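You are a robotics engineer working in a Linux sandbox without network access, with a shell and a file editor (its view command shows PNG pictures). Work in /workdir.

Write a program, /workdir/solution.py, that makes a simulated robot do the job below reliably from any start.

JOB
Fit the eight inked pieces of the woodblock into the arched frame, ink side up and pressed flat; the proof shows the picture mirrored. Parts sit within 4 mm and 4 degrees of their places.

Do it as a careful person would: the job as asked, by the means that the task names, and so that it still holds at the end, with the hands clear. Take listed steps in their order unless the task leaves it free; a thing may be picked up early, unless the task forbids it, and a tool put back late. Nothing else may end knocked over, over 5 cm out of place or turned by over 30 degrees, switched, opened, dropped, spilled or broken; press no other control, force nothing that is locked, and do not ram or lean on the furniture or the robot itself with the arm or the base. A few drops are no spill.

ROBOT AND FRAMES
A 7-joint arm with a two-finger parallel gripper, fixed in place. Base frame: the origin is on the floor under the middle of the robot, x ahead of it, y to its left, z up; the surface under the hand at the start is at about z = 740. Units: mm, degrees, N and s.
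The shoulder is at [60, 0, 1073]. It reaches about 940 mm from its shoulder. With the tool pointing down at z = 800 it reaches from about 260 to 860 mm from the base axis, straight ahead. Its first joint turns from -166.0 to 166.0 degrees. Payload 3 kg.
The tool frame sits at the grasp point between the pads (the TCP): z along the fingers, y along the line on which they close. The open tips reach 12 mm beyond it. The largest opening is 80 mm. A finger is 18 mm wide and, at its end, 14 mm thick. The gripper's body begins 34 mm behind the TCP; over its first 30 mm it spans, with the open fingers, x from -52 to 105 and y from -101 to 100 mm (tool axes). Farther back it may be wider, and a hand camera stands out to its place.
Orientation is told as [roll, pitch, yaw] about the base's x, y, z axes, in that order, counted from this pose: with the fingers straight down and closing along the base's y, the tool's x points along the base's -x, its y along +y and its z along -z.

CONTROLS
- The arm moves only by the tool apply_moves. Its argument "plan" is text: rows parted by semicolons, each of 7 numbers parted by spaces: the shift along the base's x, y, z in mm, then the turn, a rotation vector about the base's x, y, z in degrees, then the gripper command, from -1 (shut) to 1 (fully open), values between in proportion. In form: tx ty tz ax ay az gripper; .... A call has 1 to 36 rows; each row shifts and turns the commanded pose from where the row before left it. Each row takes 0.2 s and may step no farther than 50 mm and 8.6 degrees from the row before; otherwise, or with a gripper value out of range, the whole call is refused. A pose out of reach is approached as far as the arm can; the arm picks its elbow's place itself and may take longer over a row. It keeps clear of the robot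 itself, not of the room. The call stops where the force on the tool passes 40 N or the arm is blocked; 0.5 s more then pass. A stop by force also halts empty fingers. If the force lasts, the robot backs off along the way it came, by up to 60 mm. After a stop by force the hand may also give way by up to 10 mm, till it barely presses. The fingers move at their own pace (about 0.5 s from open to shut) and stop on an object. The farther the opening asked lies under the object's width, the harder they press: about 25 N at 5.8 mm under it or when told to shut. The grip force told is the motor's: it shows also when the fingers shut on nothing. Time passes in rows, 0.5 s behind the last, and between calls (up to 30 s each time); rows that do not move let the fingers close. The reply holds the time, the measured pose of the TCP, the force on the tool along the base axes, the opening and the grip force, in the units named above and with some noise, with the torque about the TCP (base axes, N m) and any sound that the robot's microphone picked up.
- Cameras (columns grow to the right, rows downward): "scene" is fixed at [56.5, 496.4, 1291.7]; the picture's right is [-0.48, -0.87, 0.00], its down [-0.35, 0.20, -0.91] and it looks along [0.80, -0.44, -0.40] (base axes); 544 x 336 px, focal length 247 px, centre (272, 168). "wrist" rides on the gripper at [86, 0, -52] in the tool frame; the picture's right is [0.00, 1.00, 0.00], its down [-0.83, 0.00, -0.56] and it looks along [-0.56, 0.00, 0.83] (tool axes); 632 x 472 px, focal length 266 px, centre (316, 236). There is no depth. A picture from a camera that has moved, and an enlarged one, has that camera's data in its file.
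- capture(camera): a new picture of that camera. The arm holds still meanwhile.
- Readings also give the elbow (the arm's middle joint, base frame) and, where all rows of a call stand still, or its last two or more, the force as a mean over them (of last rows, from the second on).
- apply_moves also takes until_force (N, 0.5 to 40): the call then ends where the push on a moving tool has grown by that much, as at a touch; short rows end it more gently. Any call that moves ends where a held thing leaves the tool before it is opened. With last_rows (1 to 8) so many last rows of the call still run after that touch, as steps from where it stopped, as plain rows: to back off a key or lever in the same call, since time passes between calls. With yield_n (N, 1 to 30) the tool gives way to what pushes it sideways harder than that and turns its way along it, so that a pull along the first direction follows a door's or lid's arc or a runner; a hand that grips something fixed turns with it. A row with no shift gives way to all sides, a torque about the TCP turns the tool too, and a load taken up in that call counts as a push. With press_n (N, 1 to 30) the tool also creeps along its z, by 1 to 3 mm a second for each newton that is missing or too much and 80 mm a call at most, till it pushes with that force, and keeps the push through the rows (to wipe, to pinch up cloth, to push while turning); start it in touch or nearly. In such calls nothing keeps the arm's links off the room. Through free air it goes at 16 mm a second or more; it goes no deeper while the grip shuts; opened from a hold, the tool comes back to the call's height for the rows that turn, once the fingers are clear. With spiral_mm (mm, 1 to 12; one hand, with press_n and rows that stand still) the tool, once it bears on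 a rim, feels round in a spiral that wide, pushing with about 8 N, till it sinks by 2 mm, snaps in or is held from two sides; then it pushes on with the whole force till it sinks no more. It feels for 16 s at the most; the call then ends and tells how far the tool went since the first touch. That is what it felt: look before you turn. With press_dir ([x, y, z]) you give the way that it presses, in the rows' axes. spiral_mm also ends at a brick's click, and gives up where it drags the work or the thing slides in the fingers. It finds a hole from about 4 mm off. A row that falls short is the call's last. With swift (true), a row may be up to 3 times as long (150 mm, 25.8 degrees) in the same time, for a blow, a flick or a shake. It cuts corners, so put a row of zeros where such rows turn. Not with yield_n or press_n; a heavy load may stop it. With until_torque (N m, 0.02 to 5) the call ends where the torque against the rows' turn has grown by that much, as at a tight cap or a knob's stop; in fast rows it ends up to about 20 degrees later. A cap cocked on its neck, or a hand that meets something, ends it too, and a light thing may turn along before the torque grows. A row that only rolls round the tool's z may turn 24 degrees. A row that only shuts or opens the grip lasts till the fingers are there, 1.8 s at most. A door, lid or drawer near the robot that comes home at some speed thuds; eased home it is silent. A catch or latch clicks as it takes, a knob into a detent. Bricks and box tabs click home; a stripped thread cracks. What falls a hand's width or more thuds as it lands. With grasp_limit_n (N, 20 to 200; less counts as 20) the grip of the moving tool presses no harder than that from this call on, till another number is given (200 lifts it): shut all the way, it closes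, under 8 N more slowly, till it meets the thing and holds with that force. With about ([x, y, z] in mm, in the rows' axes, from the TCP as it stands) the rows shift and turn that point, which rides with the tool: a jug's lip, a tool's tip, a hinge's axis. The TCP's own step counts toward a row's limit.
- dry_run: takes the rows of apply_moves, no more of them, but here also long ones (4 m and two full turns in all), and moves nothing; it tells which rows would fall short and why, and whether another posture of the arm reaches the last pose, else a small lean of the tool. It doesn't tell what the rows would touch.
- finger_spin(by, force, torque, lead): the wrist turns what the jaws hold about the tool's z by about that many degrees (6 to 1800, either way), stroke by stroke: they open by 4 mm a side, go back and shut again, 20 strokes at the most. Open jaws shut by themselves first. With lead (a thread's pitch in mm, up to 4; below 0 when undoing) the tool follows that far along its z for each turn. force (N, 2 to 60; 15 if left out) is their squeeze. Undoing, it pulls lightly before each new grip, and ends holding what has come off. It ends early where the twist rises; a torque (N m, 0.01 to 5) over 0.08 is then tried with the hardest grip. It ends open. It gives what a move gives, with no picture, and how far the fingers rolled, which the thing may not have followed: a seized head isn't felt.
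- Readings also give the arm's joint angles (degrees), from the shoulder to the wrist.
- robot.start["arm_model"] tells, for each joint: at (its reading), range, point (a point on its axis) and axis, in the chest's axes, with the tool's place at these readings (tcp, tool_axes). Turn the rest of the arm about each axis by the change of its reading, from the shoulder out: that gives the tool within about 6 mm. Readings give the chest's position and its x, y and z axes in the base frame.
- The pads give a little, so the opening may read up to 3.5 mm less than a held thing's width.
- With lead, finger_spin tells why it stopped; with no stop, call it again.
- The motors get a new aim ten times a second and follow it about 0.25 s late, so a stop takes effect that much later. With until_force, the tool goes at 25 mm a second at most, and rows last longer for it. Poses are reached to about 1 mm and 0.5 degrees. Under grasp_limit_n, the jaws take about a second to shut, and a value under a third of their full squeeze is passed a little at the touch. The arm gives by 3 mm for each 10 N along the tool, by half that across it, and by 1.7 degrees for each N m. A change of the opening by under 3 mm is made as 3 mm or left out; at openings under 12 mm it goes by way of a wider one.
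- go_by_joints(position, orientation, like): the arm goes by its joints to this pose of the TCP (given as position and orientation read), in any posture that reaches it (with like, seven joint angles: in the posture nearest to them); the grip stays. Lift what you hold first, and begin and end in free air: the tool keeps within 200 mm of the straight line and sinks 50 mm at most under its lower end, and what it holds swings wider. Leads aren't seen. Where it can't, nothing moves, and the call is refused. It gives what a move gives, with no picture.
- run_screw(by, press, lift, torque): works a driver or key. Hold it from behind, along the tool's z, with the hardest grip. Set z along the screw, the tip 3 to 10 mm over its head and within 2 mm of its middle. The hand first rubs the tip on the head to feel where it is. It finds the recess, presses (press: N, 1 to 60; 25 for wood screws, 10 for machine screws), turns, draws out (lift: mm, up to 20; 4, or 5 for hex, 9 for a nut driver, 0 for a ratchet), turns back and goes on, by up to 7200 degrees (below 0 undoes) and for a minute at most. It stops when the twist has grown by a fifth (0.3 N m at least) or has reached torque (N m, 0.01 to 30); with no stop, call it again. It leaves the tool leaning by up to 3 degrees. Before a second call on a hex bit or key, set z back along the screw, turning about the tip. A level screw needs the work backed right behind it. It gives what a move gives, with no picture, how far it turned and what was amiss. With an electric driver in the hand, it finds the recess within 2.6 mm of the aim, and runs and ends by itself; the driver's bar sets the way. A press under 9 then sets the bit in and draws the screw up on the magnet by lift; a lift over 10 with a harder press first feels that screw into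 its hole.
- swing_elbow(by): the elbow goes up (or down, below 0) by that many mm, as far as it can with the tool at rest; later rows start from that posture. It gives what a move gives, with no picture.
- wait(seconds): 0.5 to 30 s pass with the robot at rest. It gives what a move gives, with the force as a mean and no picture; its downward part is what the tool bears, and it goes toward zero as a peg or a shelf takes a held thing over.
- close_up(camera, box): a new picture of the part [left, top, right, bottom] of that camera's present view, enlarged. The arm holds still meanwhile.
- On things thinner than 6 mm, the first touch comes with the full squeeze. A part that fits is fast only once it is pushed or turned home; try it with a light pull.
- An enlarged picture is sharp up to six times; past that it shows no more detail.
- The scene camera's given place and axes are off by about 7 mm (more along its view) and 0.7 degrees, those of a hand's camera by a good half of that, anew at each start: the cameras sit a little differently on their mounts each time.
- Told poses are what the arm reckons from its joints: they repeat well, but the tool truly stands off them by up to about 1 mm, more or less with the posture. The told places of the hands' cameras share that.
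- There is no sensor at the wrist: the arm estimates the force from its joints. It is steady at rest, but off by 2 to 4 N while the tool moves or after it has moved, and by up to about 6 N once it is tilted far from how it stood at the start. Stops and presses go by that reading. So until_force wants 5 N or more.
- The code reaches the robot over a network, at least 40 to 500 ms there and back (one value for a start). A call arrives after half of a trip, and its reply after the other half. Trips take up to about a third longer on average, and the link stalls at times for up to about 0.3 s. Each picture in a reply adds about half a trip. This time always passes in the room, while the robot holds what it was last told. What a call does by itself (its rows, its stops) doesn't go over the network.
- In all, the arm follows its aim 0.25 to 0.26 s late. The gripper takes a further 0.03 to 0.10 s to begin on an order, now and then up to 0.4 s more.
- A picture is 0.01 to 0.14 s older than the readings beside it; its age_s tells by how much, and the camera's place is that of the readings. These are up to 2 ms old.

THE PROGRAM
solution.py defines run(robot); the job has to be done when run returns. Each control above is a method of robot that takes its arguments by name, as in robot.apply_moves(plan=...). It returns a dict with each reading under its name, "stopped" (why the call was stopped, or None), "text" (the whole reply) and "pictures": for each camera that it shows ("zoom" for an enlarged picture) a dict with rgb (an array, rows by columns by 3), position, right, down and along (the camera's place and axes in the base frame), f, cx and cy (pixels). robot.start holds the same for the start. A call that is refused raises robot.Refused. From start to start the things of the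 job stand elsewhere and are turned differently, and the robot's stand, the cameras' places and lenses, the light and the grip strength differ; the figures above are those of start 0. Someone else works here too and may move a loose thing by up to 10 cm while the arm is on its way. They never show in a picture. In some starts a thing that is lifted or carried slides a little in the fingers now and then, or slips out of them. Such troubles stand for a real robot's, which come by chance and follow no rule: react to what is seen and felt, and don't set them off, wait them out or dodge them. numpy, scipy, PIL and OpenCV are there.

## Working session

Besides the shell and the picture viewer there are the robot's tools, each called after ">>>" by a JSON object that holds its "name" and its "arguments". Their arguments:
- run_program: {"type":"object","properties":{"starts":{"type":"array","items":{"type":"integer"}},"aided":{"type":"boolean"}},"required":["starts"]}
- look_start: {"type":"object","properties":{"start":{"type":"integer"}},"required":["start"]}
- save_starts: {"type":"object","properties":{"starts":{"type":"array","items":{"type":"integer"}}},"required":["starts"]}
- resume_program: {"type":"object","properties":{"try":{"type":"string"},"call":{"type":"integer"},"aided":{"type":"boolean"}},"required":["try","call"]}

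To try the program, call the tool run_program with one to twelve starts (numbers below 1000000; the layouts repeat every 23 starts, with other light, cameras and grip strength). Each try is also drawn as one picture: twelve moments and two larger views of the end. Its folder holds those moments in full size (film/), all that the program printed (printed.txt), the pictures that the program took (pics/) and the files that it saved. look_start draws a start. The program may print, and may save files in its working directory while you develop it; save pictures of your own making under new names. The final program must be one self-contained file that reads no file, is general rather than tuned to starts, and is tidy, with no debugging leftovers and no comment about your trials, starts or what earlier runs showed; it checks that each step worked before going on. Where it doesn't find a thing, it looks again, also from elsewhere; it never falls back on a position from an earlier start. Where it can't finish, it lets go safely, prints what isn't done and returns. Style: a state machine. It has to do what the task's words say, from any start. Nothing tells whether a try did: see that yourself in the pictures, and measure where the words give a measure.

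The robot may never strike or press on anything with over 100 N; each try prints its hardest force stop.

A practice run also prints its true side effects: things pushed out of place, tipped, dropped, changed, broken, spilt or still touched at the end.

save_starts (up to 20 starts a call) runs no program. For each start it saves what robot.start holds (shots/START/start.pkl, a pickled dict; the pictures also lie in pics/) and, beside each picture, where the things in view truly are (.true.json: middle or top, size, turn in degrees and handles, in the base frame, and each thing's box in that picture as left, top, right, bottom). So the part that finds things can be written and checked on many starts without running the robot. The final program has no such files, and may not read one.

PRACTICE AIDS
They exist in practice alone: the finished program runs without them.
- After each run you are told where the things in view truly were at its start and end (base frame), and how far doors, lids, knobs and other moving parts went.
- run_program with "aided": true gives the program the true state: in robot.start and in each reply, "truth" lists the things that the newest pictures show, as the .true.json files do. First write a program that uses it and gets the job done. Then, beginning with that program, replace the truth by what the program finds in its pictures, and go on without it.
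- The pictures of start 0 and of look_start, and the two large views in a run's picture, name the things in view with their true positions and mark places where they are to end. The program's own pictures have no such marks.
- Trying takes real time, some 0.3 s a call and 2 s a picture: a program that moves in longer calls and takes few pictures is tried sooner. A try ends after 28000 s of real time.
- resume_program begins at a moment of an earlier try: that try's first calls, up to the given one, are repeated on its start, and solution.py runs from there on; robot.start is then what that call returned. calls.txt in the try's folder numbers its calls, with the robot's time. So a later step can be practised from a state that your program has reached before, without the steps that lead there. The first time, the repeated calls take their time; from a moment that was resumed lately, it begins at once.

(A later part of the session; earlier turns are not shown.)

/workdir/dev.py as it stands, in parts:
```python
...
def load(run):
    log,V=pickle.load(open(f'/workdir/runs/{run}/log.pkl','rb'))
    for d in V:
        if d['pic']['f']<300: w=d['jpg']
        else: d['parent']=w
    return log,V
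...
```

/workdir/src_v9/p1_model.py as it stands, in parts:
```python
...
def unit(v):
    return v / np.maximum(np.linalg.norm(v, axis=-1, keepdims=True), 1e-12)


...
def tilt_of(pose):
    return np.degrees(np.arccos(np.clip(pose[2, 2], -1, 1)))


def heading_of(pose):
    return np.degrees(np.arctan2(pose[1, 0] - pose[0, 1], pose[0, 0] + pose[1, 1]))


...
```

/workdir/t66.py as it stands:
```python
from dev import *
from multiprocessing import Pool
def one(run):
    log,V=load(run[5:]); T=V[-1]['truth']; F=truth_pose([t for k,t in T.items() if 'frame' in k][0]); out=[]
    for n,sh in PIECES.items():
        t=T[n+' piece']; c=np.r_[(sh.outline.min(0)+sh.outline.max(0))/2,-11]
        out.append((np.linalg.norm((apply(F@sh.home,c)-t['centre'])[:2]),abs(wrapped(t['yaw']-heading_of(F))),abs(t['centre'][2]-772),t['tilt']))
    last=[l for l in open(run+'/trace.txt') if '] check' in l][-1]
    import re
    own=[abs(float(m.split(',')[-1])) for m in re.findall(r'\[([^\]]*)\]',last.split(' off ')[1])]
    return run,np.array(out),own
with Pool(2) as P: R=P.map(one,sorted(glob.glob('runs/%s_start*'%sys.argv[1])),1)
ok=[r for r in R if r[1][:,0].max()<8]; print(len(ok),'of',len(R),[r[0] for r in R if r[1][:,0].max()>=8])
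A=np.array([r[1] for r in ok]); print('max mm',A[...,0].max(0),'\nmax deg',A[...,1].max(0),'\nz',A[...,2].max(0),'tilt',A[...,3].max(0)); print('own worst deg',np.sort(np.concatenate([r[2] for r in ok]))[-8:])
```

>>> {"name": "run_program", "arguments": {"starts": [351,352,353,354,355,356,357,358,359,360,361,362], "aided": true}}

```text
start 351: the program ran to its end; ended at 636 s after 342 calls; force stops 0; side effects: none; picture: runs/038_start351/film.png
truly, at the start (base frame, mm): arched block frame middle [560.0, 105.0, 762.0], turned -91.0 degrees; street piece middle [493.0, 360.0, 763.0], turned 87.0 degrees; gabled house piece middle [612.0, 431.0, 763.0], turned 0.0 degrees; stepped house piece middle [619.0, -194.0, 763.0], turned -174.0 degrees; low house piece middle [713.0, 145.0, 763.0], turned 84.0 degrees; tree piece middle [449.0, -99.0, 760.0], turned -170.0 degrees; sun piece middle [545.0, -171.0, 763.0], turned 172.0 degrees; day sky piece middle [687.0, 353.0, 763.0], turned 81.0 degrees; evening sky piece middle [705.0, 16.0, 763.0], turned 81.0 degrees; inking board middle [617.0, 104.0, 746.0], turned -91.0 degrees
truly, at the end (base frame, mm): arched block frame middle [561.0, 105.0, 762.0], turned -91.0 degrees; street piece middle [504.0, 105.0, 772.0], turned -91.0 degrees; gabled house piece middle [549.0, 181.0, 772.0], turned -91.0 degrees; stepped house piece middle [551.0, 134.0, 772.0], turned -91.0 degrees; low house piece middle [540.0, 85.0, 772.0], turned -91.0 degrees; tree piece middle [551.0, 31.0, 772.0], turned -91.0 degrees; sun piece middle [586.0, 85.0, 772.0], turned -89.0 degrees; day sky piece middle [599.0, 144.0, 772.0], turned -90.0 degrees; evening sky piece middle [600.0, 44.0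, 772.0], turned -91.0 degrees; inking board middle [618.0, 104.0, 746.0], turned -91.0 degrees; yellow t-shirt middle [948.0, -30.0, 762.0], its own corners (two of the hem, then the upper outer ends) [[999.0, -7.0, 743.0], [944.0, -36.0, 742.0], [916.0, 32.0, 741.0], [992.0, -145.0, 741.0]], the middle of its top edge [903.0, -65.0, 742.0], 22% lying open; woodcut proof middle [983.0, 277.0, 860.0], turned -87.0 degrees
seated 8 pics 108 real 943 DROP:stre recover:stre>find_pieces DROP:stre recover:stre>find_pieces DROP:tree recover:tree>find_pieces

start 352: the program ran to its end; ended at 1816 s after 702 calls; force stops 0; side effects: none; picture: runs/038_start352/film.png
truly, at the start (base frame, mm): arched block frame middle [628.0, -175.0, 762.0], turned -90.0 degrees; street piece middle [501.0, 395.0, 751.0], turned -96.0 degrees; gabled house piece middle [629.0, 423.0, 763.0], turned 58.0 degrees; stepped house piece middle [810.0, -194.0, 763.0], turned -124.0 degrees; low house piece middle [791.0, 43.0, 763.0], turned 4.0 degrees; tree piece middle [460.0, -107.0, 751.0], turned 104.0 degrees; sun piece middle [796.0, -292.0, 763.0], turned 50.0 degrees; day sky piece middle [741.0, 300.0, 763.0], turned 82.0 degrees; evening sky piece middle [817.0, 132.0, 763.0], turned 9.0 degrees; inking board middle [675.0, 50.0, 746.0], turned -90.0 degrees
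truly, at the end (base frame, mm): arched block frame middle [628.0, -175.0, 762.0], turned -90.0 degrees; street piece middle [572.0, -175.0, 772.0], turned -90.0 degrees; gabled house piece middle [616.0, -99.0, 772.0], turned -90.0 degrees; stepped house piece middle [618.0, -146.0, 772.0], turned -90.0 degrees; low house piece middle [609.0, -195.0, 772.0], turned -90.0 degrees; tree piece middle [620.0, -248.0, 772.0], turned -90.0 degrees; sun piece middle [654.0, -196.0, 772.0], turned -90.0 degrees; day sky piece middle [667.0, -135.0, 772.0], turned -90.0 degrees; evening sky piece middle [669.0, -235.0, 772.0], turned -90.0 degrees; inking board middle [675.0, 50.0, 746.0], turned -90.0 degrees; yellow t-shirt middle [998.0, -80.0, 762.0], its own corners (two of the hem, then the upper outer ends) [[1049.0, -57.0, 743.0], [994.0, -86.0, 742.0], [966.0, -18.0, 741.0], [1042.0, -195.0, 741.0]], the middle of its top edge [953.0, -115.0, 742.0], 22% lying open
seated 8 pics 290 real 2640 DROP:stre recover:stre>find_pieces take:stre!slip recover:stre>find_pieces take:stre>set_aside set_aside:stre>push_over push_over:stre>find_pieces take:stre>set_aside set_aside:stre>roll_over roll_over:stre>find_pieces DROP:stre recover:stre>find_pieces take:low !slip recover:low >find_pieces

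start 353: the program ran to its end; ended at 1173 s after 539 calls; force stops 0; side effects: none; picture: runs/038_start353/film.png
truly, at the start (base frame, mm): arched block frame middle [568.0, 100.0, 762.0], turned -90.0 degrees; street piece middle [443.0, 350.0, 758.0], turned 76.0 degrees; gabled house piece middle [568.0, 466.0, 763.0], turned -49.0 degrees; stepped house piece middle [622.0, -217.0, 763.0], turned -43.0 degrees; low house piece middle [588.0, 274.0, 763.0], turned -112.0 degrees; tree piece middle [492.0, -78.0, 763.0], turned -87.0 degrees; sun piece middle [721.0, -162.0, 763.0], turned -40.0 degrees; day sky piece middle [691.0, 350.0, 763.0], turned 82.0 degrees; evening sky piece middle [766.0, 158.0, 763.0], turned -165.0 degrees; inking board middle [625.0, 100.0, 746.0], turned -90.0 degrees
truly, at the end (base frame, mm): arched block frame middle [568.0, 100.0, 762.0], turned -90.0 degrees; street piece middle [511.0, 101.0, 772.0], turned -90.0 degrees; gabled house piece middle [555.0, 176.0, 772.0], turned -90.0 degrees; stepped house piece middle [558.0, 130.0, 772.0], turned -91.0 degrees; low house piece middle [547.0, 80.0, 772.0], turned -90.0 degrees; tree piece middle [559.0, 26.0, 772.0], turned -90.0 degrees; sun piece middle [593.0, 80.0, 772.0], turned -89.0 degrees; day sky piece middle [608.0, 140.0, 772.0], turned -90.0 degrees; evening sky piece middle [609.0, 40.0, 772.0], turned -90.0 degrees; inking board middle [625.0, 100.0, 746.0], turned -90.0 degrees; woodcut proof middle [962.0, 274.0, 860.0], turned -87.0 degrees; yellow t-shirt middle [948.0, -30.0, 762.0], its own corners (two of the hem, then the upper outer ends) [[999.0, -7.0, 743.0], [944.0, -36.0, 742.0], [916.0, 32.0, 741.0], [992.0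, -145.0, 741.0]], the middle of its top edge [903.0, -65.0, 742.0], 22% lying open
seated 8 pics 196 real 1865 DROP:stre recover:stre>find_pieces take:stre>set_aside set_aside:stre>roll_over roll_over:stre>find_pieces take:stre>set_aside set_aside:stre>roll_over roll_over:stre>find_pieces DROP:stre recover:stre>find_pieces take:stre>set_aside set_aside:stre>find_pieces take:stre>set_aside set_aside:stre>roll_over

start 354: the program ran to its end; ended at 1751 s after 645 calls; force stops 0; side effects: none; picture: runs/038_start354/film.png
truly, at the start (base frame, mm): arched block frame middle [562.0, -28.0, 762.0], turned -91.0 degrees; street piece middle [450.0, 246.0, 751.0], turned -90.0 degrees; gabled house piece middle [683.0, 334.0, 763.0], turned -96.0 degrees; stepped house piece middle [744.0, -321.0, 763.0], turned -162.0 degrees; low house piece middle [757.0, 25.0, 763.0], turned -140.0 degrees; tree piece middle [503.0, -246.0, 763.0], turned -138.0 degrees; sun piece middle [416.0, -349.0, 751.0], turned 153.0 degrees; day sky piece middle [694.0, 198.0, 763.0], turned 57.0 degrees; evening sky piece middle [711.0, -155.0, 763.0], turned 118.0 degrees; inking board middle [619.0, -29.0, 746.0], turned -91.0 degrees
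truly, at the end (base frame, mm): arched block frame middle [562.0, -28.0, 762.0], turned -91.0 degrees; street piece middle [506.0, -27.0, 772.0], turned -91.0 degrees; gabled house piece middle [553.0, 48.0, 772.0], turned -91.0 degrees; stepped house piece middle [554.0, 1.0, 772.0], turned -91.0 degrees; low house piece middle [543.0, -48.0, 772.0], turned -90.0 degrees; tree piece middle [553.0, -101.0, 772.0], turned -91.0 degrees; sun piece middle [588.0, -48.0, 772.0], turned -91.0 degrees; day sky piece middle [602.0, 11.0, 772.0], turned -91.0 degrees; evening sky piece middle [602.0, -89.0, 772.0], turned -92.0 degrees; inking board middle [619.0, -29.0, 746.0], turned -91.0 degrees; woodcut proof middle [951.0, 150.0, 860.0], turned -91.0 degrees; yellow t-shirt middle [948.0, -180.0, 762.0], its own corners (two of the hem, then the upper outer ends) [[999.0, -157.0, 743.0], [944.0, -186.0, 742.0], [916.0, -118.0, 741.0], [992.0, -295.0, 741.0]], the middle of its top edge [903.0, -215.0, 742.0], 22% lying open
seated 8 pics 286 real 2813 DROP:stre recover:stre>find_pieces take:stre>set_aside set_aside:stre>roll_over roll_over:stre>find_pieces approach:stre>find_pieces approach:stre>find_pieces approach:stre>find_pieces take:stre>find_pieces approach:stre>find_pieces approach:stre>find_pieces DROP:tree recover:tree>find_pieces take:tree>set_aside

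start 355: the program ran to its end; ended at 706 s after 369 calls; force stops 0; side effects: none; picture: runs/038_start355/film.png
truly, at the start (base frame, mm): arched block frame middle [619.0, 36.0, 762.0], turned -90.0 degrees; street piece middle [526.0, 334.0, 763.0], turned 8.0 degrees; gabled house piece middle [652.0, 431.0, 759.0], turned -80.0 degrees; stepped house piece middle [699.0, -321.0, 763.0], turned 74.0 degrees; low house piece middle [792.0, 167.0, 763.0], turned 91.0 degrees; tree piece middle [460.0, -88.0, 751.0], turned 73.0 degrees; sun piece middle [471.0, -237.0, 751.0], turned 128.0 degrees; day sky piece middle [743.0, 286.0, 763.0], turned 82.0 degrees; evening sky piece middle [798.0, 76.0, 763.0], turned -180.0 degrees; inking board middle [676.0, 36.0, 746.0], turned -90.0 degrees
truly, at the end (base frame, mm): arched block frame middle [620.0, 36.0, 762.0], turned -90.0 degrees; street piece middle [563.0, 37.0, 772.0], turned -90.0 degrees; gabled house piece middle [608.0, 113.0, 772.0], turned -90.0 degrees; stepped house piece middle [610.0, 66.0, 772.0], turned -90.0 degrees; low house piece middle [601.0, 16.0, 772.0], turned -90.0 degrees; tree piece middle [611.0, -37.0, 772.0], turned -90.0 degrees; sun piece middle [645.0, 16.0, 772.0], turned -90.0 degrees; day sky piece middle [659.0, 77.0, 772.0], turned -90.0 degrees; evening sky piece middle [661.0, -24.0, 772.0], turned -90.0 degrees; inking board middle [677.0, 36.0, 746.0], turned -90.0 degrees; yellow t-shirt middle [998.0, -80.0, 762.0], its own corners (two of the hem, then the upper outer ends) [[1049.0, -57.0, 743.0], [994.0, -86.0, 742.0], [966.0, -18.0, 741.0], [1042.0, -195.0, 741.0]], the middle of its top edge [953.0, -115.0, 742.0],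 22% lying open
seated 8 pics 122 real 1112 DROP:stre recover:stre>find_pieces DROP:stre recover:stre>find_pieces take:stre>set_aside set_aside:stre>push_over push_over:stre>find_pieces approach:even>find_pieces DROP:even recover:even>find_pieces

start 356: the program ran to its end; ended at 1476 s after 679 calls; force stops 1, the hardest at 40 N; side effects: none; picture: runs/038_start356/film.png
truly, at the start (base frame, mm): arched block frame middle [622.0, 96.0, 762.0], turned 175.0 degrees; street piece middle [481.0, 340.0, 751.0], turned 79.0 degrees; gabled house piece middle [601.0, 308.0, 763.0], turned 38.0 degrees; stepped house piece middle [683.0, -303.0, 763.0], turned 114.0 degrees; low house piece middle [841.0, 223.0, 759.0], turned 1.0 degrees; tree piece middle [515.0, -82.0, 762.0], turned -93.0 degrees; sun piece middle [497.0, -266.0, 758.0], turned -56.0 degrees; day sky piece middle [741.0, 300.0, 763.0], turned 82.0 degrees; evening sky piece middle [822.0, 35.0, 763.0], turned -88.0 degrees; inking board middle [675.0, 50.0, 746.0], turned -90.0 degrees
truly, at the end (base frame, mm): arched block frame middle [622.0, 96.0, 762.0], turned 175.0 degrees; street piece middle [628.0, 153.0, 772.0], turned 175.0 degrees; gabled house piece middle [699.0, 102.0, 772.0], turned 175.0 degrees; stepped house piece middle [652.0, 102.0, 772.0], turned 175.0 degrees; low house piece middle [604.0, 119.0, 772.0], turned 175.0 degrees; tree piece middle [550.0, 111.0, 772.0], turned 175.0 degrees; sun piece middle [599.0, 72.0, 772.0], turned 174.0 degrees; day sky piece middle [659.0, 54.0, 772.0], turned 175.0 degrees; evening sky piece middle [558.0, 61.0, 772.0], turned 175.0 degrees; inking board middle [675.0, 50.0, 746.0], turned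 -90.0 degrees; woodcut proof middle [1023.0, 266.0, 860.0], turned -86.0 degrees; yellow t-shirt middle [998.0, -80.0, 762.0], its own corners (two of the hem, then the upper outer ends) [[1049.0, -57.0, 743.0], [994.0, -86.0, 742.0], [966.0, -18.0, 741.0], [1042.0, -195.0, 741.0]], the middle of its top edge [953.0, -115.0, 742.0], 22% lying open
seated 8 pics 254 real 2445 DROP:stre recover:stre>find_pieces take:stre>set_aside set_aside:stre>roll_over roll_over:stre>find_pieces take:stre>set_aside set_aside:stre>push_over push_over:stre>find_pieces take:stre>set_aside set_aside:stre>roll_over roll_over:stre>find_pieces DROP:stre recover:stre>find_pieces take:stre>set_aside

start 357: the program ran to its end; ended at 741 s after 397 calls; force stops 0; side effects: none; picture: runs/038_start357/film.png
truly, at the start (base frame, mm): arched block frame middle [568.0, 50.0, 762.0], turned -90.0 degrees; street piece middle [497.0, 305.0, 763.0], turned 88.0 degrees; gabled house piece middle [587.0, 334.0, 763.0], turned -176.0 degrees; stepped house piece middle [580.0, -210.0, 763.0], turned 127.0 degrees; low house piece middle [587.0, 217.0, 763.0], turned -108.0 degrees; tree piece middle [427.0, -45.0, 751.0], turned 95.0 degrees; sun piece middle [489.0, -303.0, 763.0], turned 175.0 degrees; day sky piece middle [727.0, 289.0, 763.0], turned 29.0 degrees; evening sky piece middle [758.0, 7.0, 763.0], turned 38.0 degrees; inking board middle [625.0, 50.0, 746.0], turned -90.0 degrees
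truly, at the end (base frame, mm): arched block frame middle [568.0, 50.0, 762.0], turned -90.0 degrees; street piece middle [512.0, 50.0, 772.0], turned -90.0 degrees; gabled house piece middle [555.0, 126.0, 772.0], turned -90.0 degrees; stepped house piece middle [558.0, 79.0, 772.0], turned -90.0 degrees; low house piece middle [549.0, 30.0, 772.0], turned -90.0 degrees; tree piece middle [560.0, -23.0, 772.0], turned -90.0 degrees; sun piece middle [594.0, 29.0, 772.0], turned -92.0 degrees; day sky piece middle [607.0, 90.0, 772.0], turned -90.0 degrees; evening sky piece middle [610.0, -10.0, 772.0], turned -90.0 degrees; inking board middle [625.0, 50.0, 746.0], turned -90.0 degrees; yellow t-shirt middle [948.0, -80.0, 762.0], its own corners (two of the hem, then the upper outer ends) [[999.0, -57.0, 743.0], [944.0, -86.0, 742.0], [916.0, -18.0, 741.0], [992.0, -195.0, 741.0]], the middle of its top edge [903.0, -115.0, 742.0], 22% lying open; woodcut proof middle [961.0, 256.0, 860.0], turned -91.0 degrees
seated 8 pics 124 real 1130 DROP:stre recover:stre>find_pieces DROP:stre recover:stre>find_pieces unwind approach:low >find_pieces DROP:sun recover:sun>find_pieces take:sun>set_aside set_aside:sun>find_pieces take:sun>set_aside set_aside:sun>push_over push_over:sun>find_pieces

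start 358: the program ran to its end; ended at 917 s after 410 calls; force stops 0; side effects: none; picture: runs/038_start358/film.png
truly, at the start (base frame, mm): arched block frame middle [568.0, -100.0, 762.0], turned -90.0 degrees; street piece middle [497.0, 155.0, 763.0], turned 88.0 degrees; gabled house piece middle [584.0, 292.0, 760.0], turned 161.0 degrees; stepped house piece middle [773.0, -338.0, 763.0], turned -140.0 degrees; low house piece middle [583.0, 95.0, 763.0], turned -78.0 degrees; tree piece middle [421.0, -120.0, 751.0], turned 8.0 degrees; sun piece middle [507.0, -486.0, 761.0], turned -161.0 degrees; day sky piece middle [691.0, 150.0, 763.0], turned 82.0 degrees; evening sky piece middle [728.0, -73.0, 763.0], turned -37.0 degrees
truly, at the end (base frame, mm): arched block frame middle [568.0, -100.0, 762.0], turned -90.0 degrees; street piece middle [511.0, -100.0, 772.0], turned -90.0 degrees; gabled house piece middle [556.0, -24.0, 772.0], turned -90.0 degrees; stepped house piece middle [558.0, -71.0, 772.0], turned -91.0 degrees; low house piece middle [549.0, -120.0, 772.0], turned -90.0 degrees; tree piece middle [561.0, -173.0, 772.0], turned -90.0 degrees; sun piece middle [595.0, -121.0, 772.0], turned -90.0 degrees; day sky piece middle [608.0, -60.0, 772.0], turned -90.0 degrees; evening sky piece middle [609.0, -161.0, 772.0], turned -90.0 degrees; inking board middle [625.0, -100.0, 746.0], turned -90.0 degrees; yellow t-shirt middle [948.0, -230.0, 762.0], its own corners (two of the hem, then the upper outer ends) [[999.0, -207.0, 743.0], [944.0, -236.0, 742.0], [916.0, -168.0, 741.0], [992.0, -345.0, 741.0]], the middle of its top edge [903.0, -265.0, 742.0], 22% lying open; woodcut proof middle [963.0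, 79.0, 860.0], turned -104.0 degrees
seated 8 pics 156 real 1765 take:stre!slip recover:stre>find_pieces recover:stre>find_pieces close_in:stre>approach DROP:stre recover:stre>find_pieces DROP:step recover:step>find_pieces

start 359: the program ran to its end; ended at 1199 s after 599 calls; force stops 0; side effects: none; picture: runs/038_start359/film.png
truly, at the start (base frame, mm): arched block frame middle [618.0, 0.0, 762.0], turned -90.0 degrees; street piece middle [547.0, 255.0, 763.0], turned 88.0 degrees; gabled house piece middle [627.0, 315.0, 763.0], turned -172.0 degrees; stepped house piece middle [490.0, -288.0, 751.0], turned -177.0 degrees; low house piece middle [633.0, 195.0, 763.0], turned -78.0 degrees; tree piece middle [509.0, -196.0, 761.0], turned -99.0 degrees; sun piece middle [641.0, -375.0, 763.0], turned -69.0 degrees; day sky piece middle [768.0, 241.0, 763.0], turned -125.0 degrees; evening sky piece middle [792.0, -195.0, 763.0], turned 123.0 degrees
truly, at the end (base frame, mm): arched block frame middle [618.0, 0.0, 762.0], turned -90.0 degrees; street piece middle [562.0, 0.0, 772.0], turned -90.0 degrees; gabled house piece middle [606.0, 75.0, 772.0], turned -90.0 degrees; stepped house piece middle [609.0, 29.0, 772.0], turned -89.0 degrees; low house piece middle [598.0, -21.0, 772.0], turned -90.0 degrees; tree piece middle [609.0, -74.0, 772.0], turned -90.0 degrees; sun piece middle [643.0, -21.0, 772.0], turned -91.0 degrees; day sky piece middle [657.0, 40.0, 772.0], turned -90.0 degrees; evening sky piece middle [659.0, -61.0, 772.0], turned -90.0 degrees; inking board middle [675.0, 0.0, 746.0], turned -90.0 degrees; yellow t-shirt middle [998.0, -130.0, 762.0], its own corners (two of the hem, then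 the upper outer ends) [[1049.0, -107.0, 743.0], [994.0, -136.0, 742.0], [966.0, -68.0, 741.0], [1042.0, -245.0, 741.0]], the middle of its top edge [953.0, -165.0, 742.0], 22% lying open; woodcut proof middle [996.0, 240.0, 860.0], turned -76.0 degrees
seated 8 pics 244 real 1867 take:stre!slip recover:stre>find_pieces DROP:stre recover:stre>find_pieces DROP:stre recover:stre>find_pieces take:stre>set_aside set_aside:stre>roll_over roll_over:stre>find_pieces take:stre>set_aside set_aside:stre>roll_over roll_over:stre>find_pieces take:tree!slip recover:tree>find_pieces

start 360: the program ran to its end; ended at 953 s after 445 calls; force stops 0; side effects: none; picture: runs/038_start360/film.png
truly, at the start (base frame, mm): arched block frame middle [622.0, 14.0, 762.0], turned -90.0 degrees; street piece middle [451.0, 276.0, 751.0], turned 57.0 degrees; gabled house piece middle [685.0, 388.0, 763.0], turned 23.0 degrees; stepped house piece middle [753.0, -286.0, 763.0], turned 148.0 degrees; low house piece middle [776.0, 65.0, 763.0], turned -110.0 degrees; tree piece middle [519.0, -173.0, 761.0], turned 180.0 degrees; sun piece middle [629.0, -350.0, 763.0], turned 91.0 degrees; day sky piece middle [763.0, 235.0, 763.0], turned -45.0 degrees; evening sky piece middle [800.0, -134.0, 763.0], turned -57.0 degrees
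truly, at the end (base frame, mm): arched block frame middle [623.0, 14.0, 762.0], turned -90.0 degrees; street piece middle [565.0, 13.0, 772.0], turned -90.0 degrees; gabled house piece middle [610.0, 90.0, 772.0], turned -89.0 degrees; stepped house piece middle [613.0, 43.0, 772.0], turned -89.0 degrees; low house piece middle [602.0, -6.0, 772.0], turned -89.0 degrees; tree piece middle [614.0, -60.0, 772.0], turned -90.0 degrees; sun piece middle [648.0, -6.0, 772.0], turned -90.0 degrees; day sky piece middle [662.0, 54.0, 772.0], turned -90.0 degrees; evening sky piece middle [664.0, -46.0, 772.0], turned -89.0 degrees; inking board middle [680.0, 14.0, 746.0], turned -90.0 degrees; woodcut proof middle [1009.0, 191.0, 860.0], turned -69.0 degrees; yellow t-shirt middle [998.0, -130.0, 762.0], its own corners (two of the hem, then the upper outer ends) [[1049.0, -107.0, 743.0], [994.0, -136.0, 742.0], [966.0, -68.0, 741.0], [1042.0, -245.0, 741.0]], the middle of its top edge [953.0, -165.0, 742.0], 22% lying open
seated 8 pics 166 real 1620 DROP:stre recover:stre>find_pieces DROP:stre recover:stre>find_pieces take:stre>set_aside set_aside:stre>roll_over roll_over:stre>find_pieces take:stre>set_aside set_aside:stre>roll_over roll_over:stre>find_pieces approach:tree>find_pieces DROP:step recover:step>find_pieces take:step>set_aside

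start 361: the program ran to its end; ended at 954 s after 495 calls; force stops 0; side effects: none; picture: runs/038_start361/film.png
truly, at the start (base frame, mm): arched block frame middle [510.0, 434.0, 762.0], turned -45.0 degrees; street piece middle [206.0, 539.0, 759.0], turned 53.0 degrees; gabled house piece middle [238.0, 684.0, 763.0], turned -49.0 degrees; stepped house piece middle [834.0, 358.0, 763.0], turned -76.0 degrees; low house piece middle [539.0, 642.0, 763.0], turned 129.0 degrees; tree piece middle [501.0, 211.0, 751.0], turned 120.0 degrees; sun piece middle [696.0, 127.0, 763.0], turned -163.0 degrees; day sky piece middle [419.0, 697.0, 763.0], turned 127.0 degrees; evening sky piece middle [664.0, 566.0, 763.0], turned 38.0 degrees
truly, at the end (base frame, mm): arched block frame middle [510.0, 434.0, 762.0], turned -45.0 degrees; street piece middle [471.0, 394.0, 772.0], turned -45.0 degrees; gabled house piece middle [448.0, 480.0, 772.0], turned -45.0 degrees; stepped house piece middle [482.0, 448.0, 772.0], turned -45.0 degrees; low house piece middle [510.0, 406.0, 772.0], turned -45.0 degrees; tree piece middle [556.0, 377.0, 772.0], turned -45.0 degrees; sun piece middle [543.0, 439.0, 772.0], turned -45.0 degrees; day sky piece middle [509.0, 491.0, 772.0], turned -45.0 degrees; evening sky piece middle [582.0, 421.0, 772.0], turned -45.0 degrees; inking board middle [550.0, 475.0, 746.0], turned -45.0 degrees; woodcut proof middle [559.0, 855.0, 860.0], turned -49.0 degrees; yellow t-shirt middle [869.0, 614.0, 762.0], its own corners (two of the hem, then the upper outer ends) [[888.0, 666.0, 743.0], [870.0, 607.0, 742.0], [802.0, 635.0, 741.0], [981.0, 563.0, 741.0]], the middle of its top edge [861.0, 557.0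, 742.0], 22% lying open
seated 8 pics 188 real 1556 DROP:stre recover:stre>find_pieces DROP:stre recover:stre>find_pieces take:stre>set_aside set_aside:stre>roll_over roll_over:stre>find_pieces DROP:gabl recover:gabl>find_pieces take:gabl>set_aside set_aside:gabl>find_pieces take:gabl>set_aside set_aside:gabl>push_over push_over:gabl>find_pieces

start 362: the program ran to its end; ended at 1192 s after 531 calls; force stops 0; side effects: none; picture: runs/038_start362/film.png
truly, at the start (base frame, mm): arched block frame middle [627.0, 144.0, 762.0], turned -89.0 degrees; street piece middle [567.0, 477.0, 763.0], turned 87.0 degrees; gabled house piece middle [649.0, 536.0, 759.0], turned -83.0 degrees; stepped house piece middle [607.0, -241.0, 762.0], turned 9.0 degrees; low house piece middle [674.0, 344.0, 763.0], turned 145.0 degrees; tree piece middle [452.0, -51.0, 751.0], turned 48.0 degrees; sun piece middle [746.0, -266.0, 751.0], turned 74.0 degrees; day sky piece middle [792.0, 392.0, 763.0], turned 169.0 degrees; evening sky piece middle [812.0, 175.0, 763.0], turned -113.0 degrees; inking board middle [684.0, 145.0, 746.0], turned -89.0 degrees
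truly, at the end (base frame, mm): arched block frame middle [627.0, 144.0, 762.0], turned -89.0 degrees; street piece middle [570.0, 144.0, 772.0], turned -89.0 degrees; gabled house piece middle [612.0, 220.0, 772.0], turned -89.0 degrees; stepped house piece middle [616.0, 173.0, 772.0], turned -89.0 degrees; low house piece middle [607.0, 123.0, 772.0], turned -89.0 degrees; tree piece middle [619.0, 71.0, 772.0], turned -89.0 degrees; sun piece middle [652.0, 124.0, 772.0], turned -90.0 degrees; day sky piece middle [666.0, 186.0, 772.0], turned -89.0 degrees; evening sky piece middle [669.0, 85.0, 772.0], turned -89.0 degrees; inking board middle [684.0, 145.0, 746.0], turned -89.0 degrees; yellow t-shirt middle [998.0, 20.0, 762.0], its own corners (two of the hem, then the upper outer ends) [[1049.0, 43.0, 743.0], [994.0, 14.0, 742.0], [966.0, 82.0, 741.0], [1042.0, -95.0, 741.0]], the middle of its top edge [953.0, -15.0, 742.0], 22% lying open; woodcut proof middle [1002.0, 351.0, 860.0], turned -87.0 degrees
seated 8 pics 210 real 2018 DROP:stre recover:stre>find_pieces approach:stre>find_pieces DROP:stre recover:stre>find_pieces take:stre>set_aside set_aside:stre>roll_over roll_over:stre>find_pieces take:stre>set_aside set_aside:stre>roll_over roll_over:stre>find_pieces DROP:low  recover:low >find_pieces take:low >set_aside
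```

```bash
cd /workdir && python t66.py '038' | tail -14 | cut -c1-200; grep -h "limit" runs/038_start356/trace.txt | cut -c1-200; grep -v "^     mv\|check\|EVENTS" runs/038_start354/trace.txt | grep street | cut -c1-210 | sed -n 1,34p
```

```text
12 of 12 []
max mm [1.79 1.73 1.51 1.52 1.38 1.61 1.27 1.94] 
max deg [0. 1. 0. 1. 1. 1. 1. 2.] 
z [0. 0. 0. 0. 0. 0. 0. 0.] tilt [0. 0. 0. 0. 0. 0. 0. 0.]
own worst deg [0.7 0.8 0.8 0.8 0.9 0.9 1.1 2.1]
     mv 29 [0.,0.,-29.] {'until_force': 7.0} -> [622.5, 155.2, 796.0] F [0.6, -0.3, 0.1] w 0.0 stopped in row 26: the force on the tool passed its limit at 40 N (the 
[80] approach street -> close_in #18(stre 0.99/0.86) piece [447.41,240.77,761.5] tilt 0 r 456 grasp [-22.,-1.8,3.] hd 180 lean 0 roll 0 w 20 c 0.1
[84] close_in street -> take #19(stre 0.99/0.82)
[90] take street -> carry
DROP street [466.3,161.3,896.1] 55
[101] recover street -> find_pieces
[168] approach street -> close_in #35(stre 0.99/0.86 i0.00) piece [407.22,140.61,741.1] tilt 176 r 375 grasp [-22.,-1.8,-25.] hd 0 lean 180 roll 0 w 20 c 0.1
[171] close_in street -> take #36(stre 0.96/0.84)
[178] take street -> set_aside
[186] set_aside street -> roll_over
[199] roll_over street -> find_pieces
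[264] approach street -> find_pieces #51(stre 0.97/1.00 i0.00)
[340] approach street -> find_pieces #66(stre 0.89/1.00 i0.00)
[418] approach street -> find_pieces #83(stre 0.94/1.00 i0.04)
[489] approach street -> close_in #99(stre 0.81/0.99 i0.02) piece [408.27,265.42,750.47] tilt 175 r 438 grasp [-22.,-1.8,-25.] hd 0 lean 180 roll 0 w 20 c 0.1
[493] close_in street -> take #100(stre 0.76/0.94)
[500] take street -> find_pieces
[560] approach street -> find_pieces #115(stre 0.92/1.00 i0.02)
[624] approach street -> find_pieces #130(stre 0.93/1.00 i0.02)
[1284] approach street -> close_in #231(stre 0.96/1.00 i0.00) piece [395.69,256.75,751.37] tilt 92 r 423 grasp [0.06,13.84,-11.] hd 180 lean 91 roll 57 w 22 c 0.0
[1286] close_in street -> take #232(stre 0.97/0.97)
[1292] take street -> set_aside
[1300] set_aside street -> roll_over
[1313] roll_over street -> find_pieces
[1359] approach street -> find_pieces #238(stre 0.96/1.00 i0.85)
[1421] approach street -> close_in #247(stre 0.95/1.00 i0.00) piece [302.31,338.02,751.95] tilt 90 r 416 grasp [-0.05,13.8,-11.] hd -180 lean 90 roll 57 w 22 c 0.0
[1424] close_in street -> take #248(stre 0.96/0.97)
[1430] take street -> set_aside
[1438] set_aside street -> roll_over
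[1450] roll_over street -> find_pieces
[1466] approach street -> close_in #252(stre 0.96/0.86) piece [413.33,377.3,761.47] tilt 0 r 517 grasp [-22.,-1.8,3.] hd 180 lean 0 roll 0 w 20 c 0.1
[1469] close_in street -> take #253(stre 0.98/0.83)
[1475] take street -> carry
DROP street [485.4,75.8,879.2] -45
[1487] recover street -> find_pieces
```

```bash
cd /workdir && cat > t78.py <<'E'
import pickle,glob,sys
for d in sorted(glob.glob('runs/038_start*')):
    log,V=pickle.load(open(d+'/log.pkl','rb')); seq=[]
    for i,v in enumerate(V):
        if v['state'] and v['state'][1]=='street' and v['state'][0] in('close_in',):
            t=v['truth'].get('street piece',{}); seq.append(str(int(t.get('tilt',0))))
    ev=open(d+'/trace.txt').read().split('EVENTS')[-1].split()
    print(d[-3:],' '.join(seq),'| rolls',sum(e.startswith('roll_over') for e in ev),'pushes',sum(e.startswith('push_over:stre') for e in ev))
E
python t78.py; cat vw.py
```

```text
351 0 0 3 | rolls 0 pushes 0
352 0 96 95 90 0 4 | rolls 1 pushes 1
353 12 180 90 0 172 180 90 0 | rolls 4 pushes 0
354 0 180 90 90 90 0 90 0 0 | rolls 4 pushes 0
355 0 0 90 0 | rolls 0 pushes 1
356 0 180 89 90 0 180 176 90 0 90 0 | rolls 6 pushes 1
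357 0 4 3 | rolls 0 pushes 0
358 0 0 0 0 9 | rolls 0 pushes 0
359 0 0 6 176 90 0 | rolls 2 pushes 0
360 0 0 176 90 0 | rolls 2 pushes 0
361 5 0 90 0 | rolls 1 pushes 0
362 0 6 177 90 0 | rolls 2 pushes 0
from dev import *
ims=[]; run=None
for a in sys.argv[1:]:
    if '_' in a: log,V=load(a)
    else: ims.append(show(V[int(a)],1.5))
n=2 if len(ims)<=4 else 3
sheet(ims,min(n,len(ims)),'a.png',None if n==2 else (632,472))
```

```bash
cd /workdir && cat > t79.py <<'E'
from dev import *
log,V=load('038_start354')
for i in list(range(37,52))+list(range(60,67)):
    v=V[i]; t=v['truth'].get('street piece',{})
    r=[(x['name'],None if x['pose'] is None else (np.round(x['pose'][:3,3]).tolist(),round(tilt_of(x['pose'])),round(float(unit(v['pic']['position']-x['pose'][:3,3])@x['pose'][:3,2]),2))) for x in v['recs'] if x['name']=='street']
    if r: print(i,v['state'][0],r,'best %.2f'%max([f['match'] for f in v['fits'] if f['parts'][0][0]=='street']+[0]),t.get('centre'),t.get('tilt'))
E
python t79.py | cut -c1-220; grep -n "EDGE_ON" src/*.py | head -3; grep -n "def facing" -A6 src/p2_fit.py
```

```text
38 find_pieces [('street', None)] best 0.16 [407.0, 262.0, 754.0] 90
39 find_pieces [('street', None)] best 0.06 [407.0, 262.0, 754.0] 90
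42 find_pieces [('street', ([405.0, 265.0, 757.0], 170, -0.91))] best 0.83 [407.0, 262.0, 754.0] 90
51 approach [('street', ([418.0, 256.0, 753.0], 88, -0.04))] best 0.97 [407.0, 262.0, 754.0] 90
66 approach [('street', ([419.0, 264.0, 749.0], 88, -0.13))] best 0.89 [407.0, 262.0, 754.0] 90
src/p2_fit.py:5:EDGE_ON = 0.25          # seen more flatly than this, ink cannot be told from back
src/p2_fit.py:115:        if abs(view.facing(pose)) < EDGE_ON:        # points that fall together count once
src/p3_find.py:114:        return abs(facing) < EDGE_ON or (ink > wood) == (facing > 0)
76:    def facing(self, pose):
77-        """The cosine of the angle under which the top of a thing in this pose is seen."""
78-        return pose[:3, 2] @ unit(self.eye - pose[:3, 3])
79-
80-    def sample(self, pixels, image=None):
81-        image = self.rgb if image is None else image
82-        return cv2.remap(image, pixels.astype(np.float32), None, cv2.INTER_LINEAR,
```

```bash
cd /workdir && cat > t80.py <<'E'
from dev import *
log,V=load('038_start354')
for i in (42,):
    v=V[i]; print(v['pic']['position'],v['pic']['f'])
    for f in v['fits']:
        p=f['pose']; q=f['init']
        if f['match']>.55: print('init',np.round(q[:3,3]),np.round(q[2,:3],1),'->',np.round(p[:3,3]),np.round(p[2,:3],2),'hd %.0f'%heading_of(p),'m %.2f s %.2f'%(f['match'],f['seen']),f['slack'],'face %.2f'%float(unit(v['pic']['position']-p[:3,3])@p[:3,2]))
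print(np.round(V[231]['fits'][0]['pose'],2))
E
python t80.py | cut -c1-200 | head -40; python vw.py 038_start354 42 51
```

```text
[ 315.4  197.7 1155.9] 677.6
init [419. 264. 757.] [0. 1. 0.] -> [422. 265. 751.] [0.05 0.97 0.26] hd 91 m 0.75 s 1.00 4 face 0.01
init [419. 264. 757.] [0. 1. 0.] -> [422. 265. 751.] [0.05 0.97 0.26] hd 91 m 0.75 s 1.00 4 face 0.01
init [417. 263. 764.] [0. 1. 0.] -> [422. 265. 751.] [0.08 0.96 0.26] hd 93 m 0.75 s 1.00 4 face 0.01
init [421. 266. 751.] [0. 1. 0.] -> [422. 265. 751.] [0.05 0.97 0.26] hd 91 m 0.75 s 1.00 4 face 0.01
init [419. 264. 757.] [0. 1. 0.] -> [422. 265. 751.] [0.05 0.97 0.26] hd 91 m 0.76 s 1.00 7 face 0.01
init [422. 265. 751.] [0.  1.  0.3] -> [422. 265. 750.] [0.06 0.96 0.26] hd 92 m 0.77 s 1.00 2 face 0.01
init [422. 265. 751.] [0.  1.  0.3] -> [422. 265. 751.] [0.06 0.97 0.25] hd 92 m 0.72 s 1.00 0 face 0.01
init [422. 265. 751.] [0.  1.  0.3] -> [422. 265. 750.] [0.06 0.97 0.25] hd 92 m 0.73 s 1.00 4 face 0.01
init [420. 264. 758.] [0.  1.  0.3] -> [422. 265. 750.] [0.08 0.96 0.26] hd 93 m 0.75 s 1.00 4 face 0.01
init [423. 266. 745.] [0.  1.  0.3] -> [422. 265. 750.] [0.06 0.96 0.26] hd 92 m 0.74 s 1.00 4 face 0.01
init [422. 265. 751.] [0.  1.  0.3] -> [422. 265. 750.] [0.08 0.96 0.26] hd 93 m 0.75 s 1.00 7 face 0.01
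init [419. 252. 761.] [ 0. -1.  0.] -> [417. 256. 755.] [ 0.04 -1.    0.  ] hd -95 m 0.74 s 1.00 4 face -0.24
init [419. 252. 761.] [ 0. -1.  0.] -> [418. 255. 753.] [ 0.03 -1.    0.  ] hd -94 m 0.71 s 1.00 4 face -0.24
init [419. 252. 761.] [ 0. -1.  0.] -> [417. 256. 755.] [ 0.04 -1.    0.  ] hd -95 m 0.74 s 1.00 4 face -0.24
init [417. 251. 767.] [ 0. -1.  0.] -> [417. 256. 755.] [ 0.04 -1.    0.  ] hd -95 m 0.74 s 1.00 4 face -0.24
init [421. 253. 754.] [ 0. -1.  0.] -> [417. 256. 755.] [ 0.04 -1.    0.  ] hd -95 m 0.74 s 1.00 4 face -0.24
init [419. 252. 761.] [ 0. -1.  0.] -> [417. 256. 755.] [ 0.04 -1.    0.  ] hd -95 m 0.74 s 1.00 7 face -0.24
init [417. 256. 755.] [ 0. -1.  0.] -> [417. 256. 756.] [ 0.06 -1.    0.02] hd -96 m 0.69 s 1.00 2 face -0.22
init [417. 256. 755.] [ 0. -1.  0.] -> [417. 256. 756.] [ 0.06 -1.    0.02] hd -96 m 0.70 s 1.00 0 face -0.22
init [417. 256. 755.] [ 0. -1.  0.] -> [417. 256. 756.] [ 0.06 -1.    0.02] hd -96 m 0.69 s 1.00 4 face -0.22
init [415. 255. 761.] [ 0. -1.  0.] -> [417. 256. 756.] [ 0.06 -1.    0.02] hd -96 m 0.69 s 1.00 4 face -0.22
init [419. 257. 748.] [ 0. -1.  0.] -> [417. 256. 756.] [ 0.06 -1.    0.02] hd -96 m 0.69 s 1.00 4 face -0.22
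init [417. 256. 755.] [ 0. -1.  0.] -> [417. 256. 756.] [ 0.06 -1.    0.02] hd -96 m 0.70 s 1.00 7 face -0.22
init [409. 264. 745.] [-0.  0. -1.] -> [406. 265. 750.] [-0.08 -0.05 -1.  ] hd -161 m 0.82 s 1.00 4 face -0.93
init [409. 264. 745.] [-0.  0. -1.] -> [408. 266. 744.] [-0. -0. -1.] hd -93 m 0.78 s 1.00 4 face -0.96
init [409. 264. 745.] [-0.  0. -1.] -> [410. 265. 745.] [-0.    0.06 -1.  ] hd 87 m 0.65 s 1.00 2 face -0.97
init [409. 264. 745.] [-0.  0. -1.] -> [409. 264. 748.] [-0.03  0.04 -1.  ] hd 26 m 0.55 s 1.00 0 face -0.97
init [409. 264. 745.] [-0.  0. -1.] -> [406. 265. 750.] [-0.08 -0.05 -1.  ] hd -161 m 0.82 s 1.00 4 face -0.93
init [407. 263. 752.] [-0.  0. -1.] -> [406. 265. 750.] [-0.08 -0.03 -1.  ] hd -136 m 0.80 s 1.00 4 face -0.94
init [410. 266. 739.] [-0.  0. -1.] -> [411. 264. 752.] [-0.08  0.16 -0.98] hd 31 m 0.74 s 1.00 4 face -0.97
init [409. 264. 745.] [-0.  0. -1.] -> [407. 265. 750.] [-0.08 -0.04 -1.  ] hd -143 m 0.80 s 1.00 7 face -0.94
init [406. 265. 750.] [-0.1 -0.1 -1. ] -> [405. 265. 757.] [-0.17 -0.03 -0.99] hd -112 m 0.82 s 1.00 2 face -0.91
init [406. 265. 750.] [-0.1 -0.1 -1. ] -> [406. 265. 751.] [-0.08 -0.04 -1.  ] hd -140 m 0.81 s 1.00 0 face -0.94
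init [406. 265. 750.] [-0.1 -0.1 -1. ] -> [405. 265. 757.] [-0.17 -0.03 -0.99] hd -112 m 0.82 s 1.00 4 face -0.91
init [405. 264. 757.] [-0.1 -0.1 -1. ] -> [405. 265. 757.] [-0.17 -0.03 -0.99] hd -113 m 0.82 s 1.00 4 face -0.91
init [408. 266. 744.] [-0.1 -0.1 -1. ] -> [405. 265. 757.] [-0.17 -0.03 -0.99] hd -112 m 0.82 s 1.00 4 face -0.91
init [406. 265. 750.] [-0.1 -0.1 -1. ] -> [405. 265. 757.] [-0.17 -0.03 -0.98] hd -112 m 0.83 s 1.00 7 face -0.91
init [409. 255. 745.] [-0.  0. -1.] -> [409. 256. 741.] [-0.05 -0.13 -0.99] hd -50 m 0.71 s 1.00 4 face -0.99
init [409. 255. 745.] [-0.  0. -1.] -> [407. 256. 744.] [ 0.  0. -1.] hd 68 m 0.61 s 1.00 4 face -0.97
```

View /workdir/v/a.png

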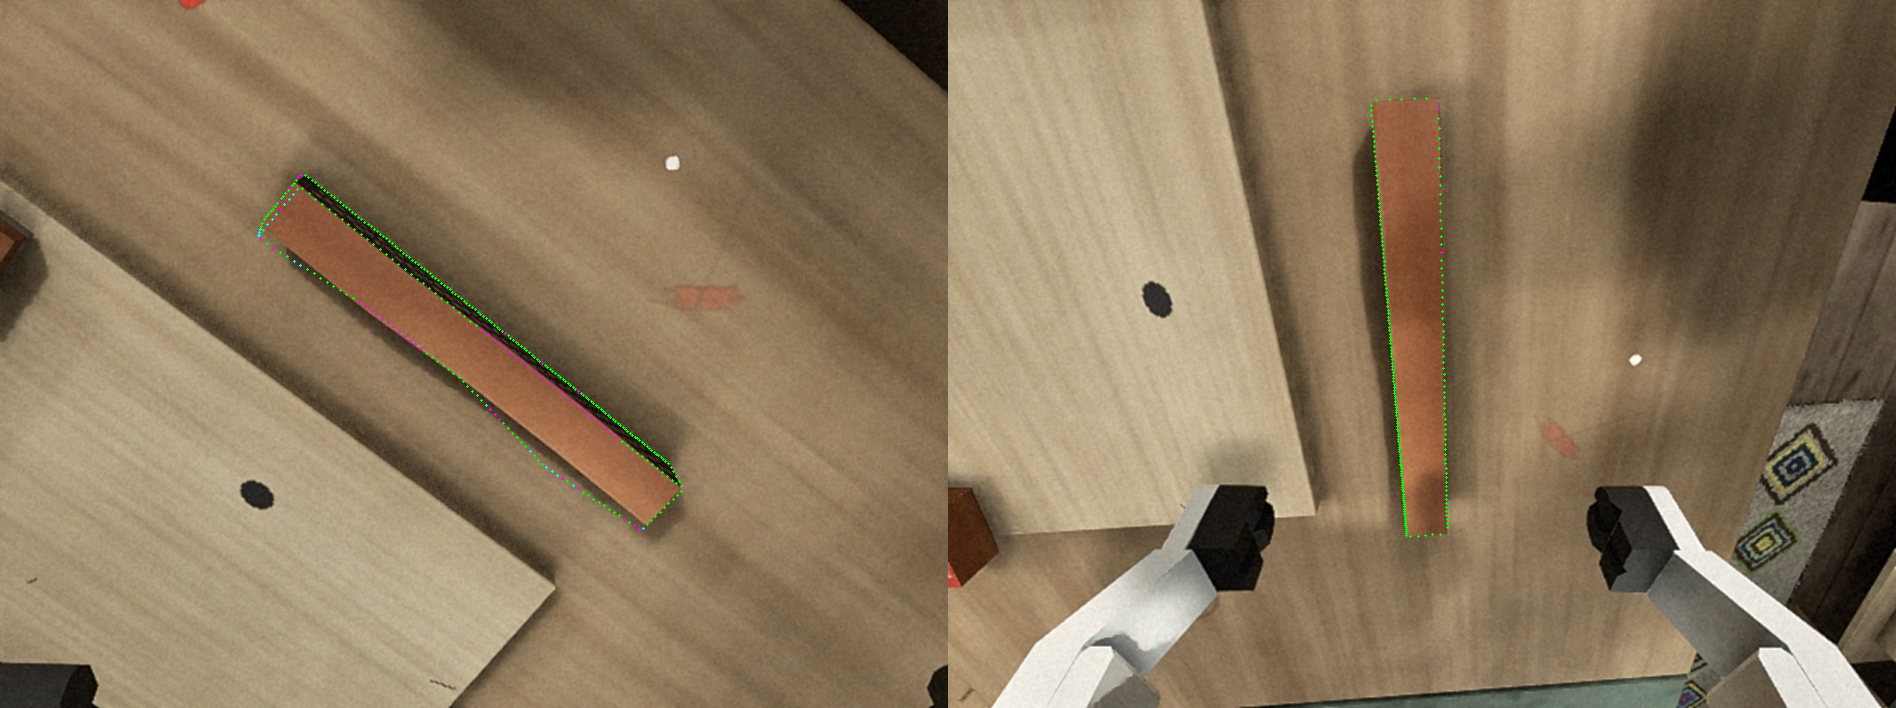

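```bash
cd /workdir; ls; wc -l src/*; cat build.py
```

```text
all.pkl
backs.pkl
base.py
build.py
cal.pkl
cal12.pkl
design.py
dev.py
e1.py
e2.py
e3.py
e4.py
e5.py
e6.py
e7.py
e8.py
ed.py
ev.py
fallen.pkl
fallen_old.pkl
hard.pkl
mkfallen.py
pics
poses.pkl
runs
shots
show_truth.py
solution.py
src
src_v1
src_v2
src_v3
src_v4
src_v5
src_v6
src_v7
src_v8
src_v9
start0
street_mean.npy
t1.py
t10.py
t11.py
t12.py
t13.py
t14.py
t15.py
t16.py
t17.py
t18.py
t19.py
t2.py
t20.py
t21.py
t22.py
t23.py
t24.py
t25.py
t26.py
t27.py
t28.py
t29.py
t3.py
t30.py
t31.py
t32.out
t32.py
t33.py
t34.py
t35.py
t36.py
t37.py
t38.py
t39.py
t4.py
t40.py
t41.py
t42.py
t43.py
t44.py
t45.py
t46.py
t47.py
t48.py
t49.py
t5.py
t50.py
t51.py
t52.py
t53.py
t54.py
t55.py
t56.py
t57.py
t58.py
t59.py
t6.py
t60.py
t61.pkl
t61.py
t62.py
t63.py
t64.pkl
t64.py
t65.py
t66.py
t67.py
t68.py
t69.py
t7.py
t70.py
t71.py
t72.py
t73.py
t74.py
t75.py
t76.py
t77.py
t78.py
t79.py
t8.py
t80.py
t9.py
test_drop.py
test_roll.py
test_roll2.py
test_street.py
test_touch.py
v
vw.py
vz.py
  277 src/p1_model.py
  288 src/p2_fit.py
  219 src/p3_find.py
  162 src/p4_arm.py
  157 src/p5_grasp.py
  794 src/p6_job.py
   84 src/z_debug.py
 1981 total
import glob,sys
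src=''.join(open(f).read().rstrip('\n')+'\n\n\n' for f in sorted(glob.glob('/workdir/src/p[1-9]_*.py'))).rstrip('\n')+'\n'
if 'final' not in sys.argv:
    src+="STATES_DEBUG='find_frame feel_floor calibrate find_pieces choose approach close_in take carry align lower let_go check press recover nudge drag put_back set_aside push_over roll_over inspect'.split()\n"+open('/workdir/src/z_debug.py').read()
    for a in sys.argv[1:]: src+='\n'+open(a).read()
open('/workdir/solution.py','w').write(src); compile(src,'s','exec'); print(len(src.splitlines()),'lines')
```

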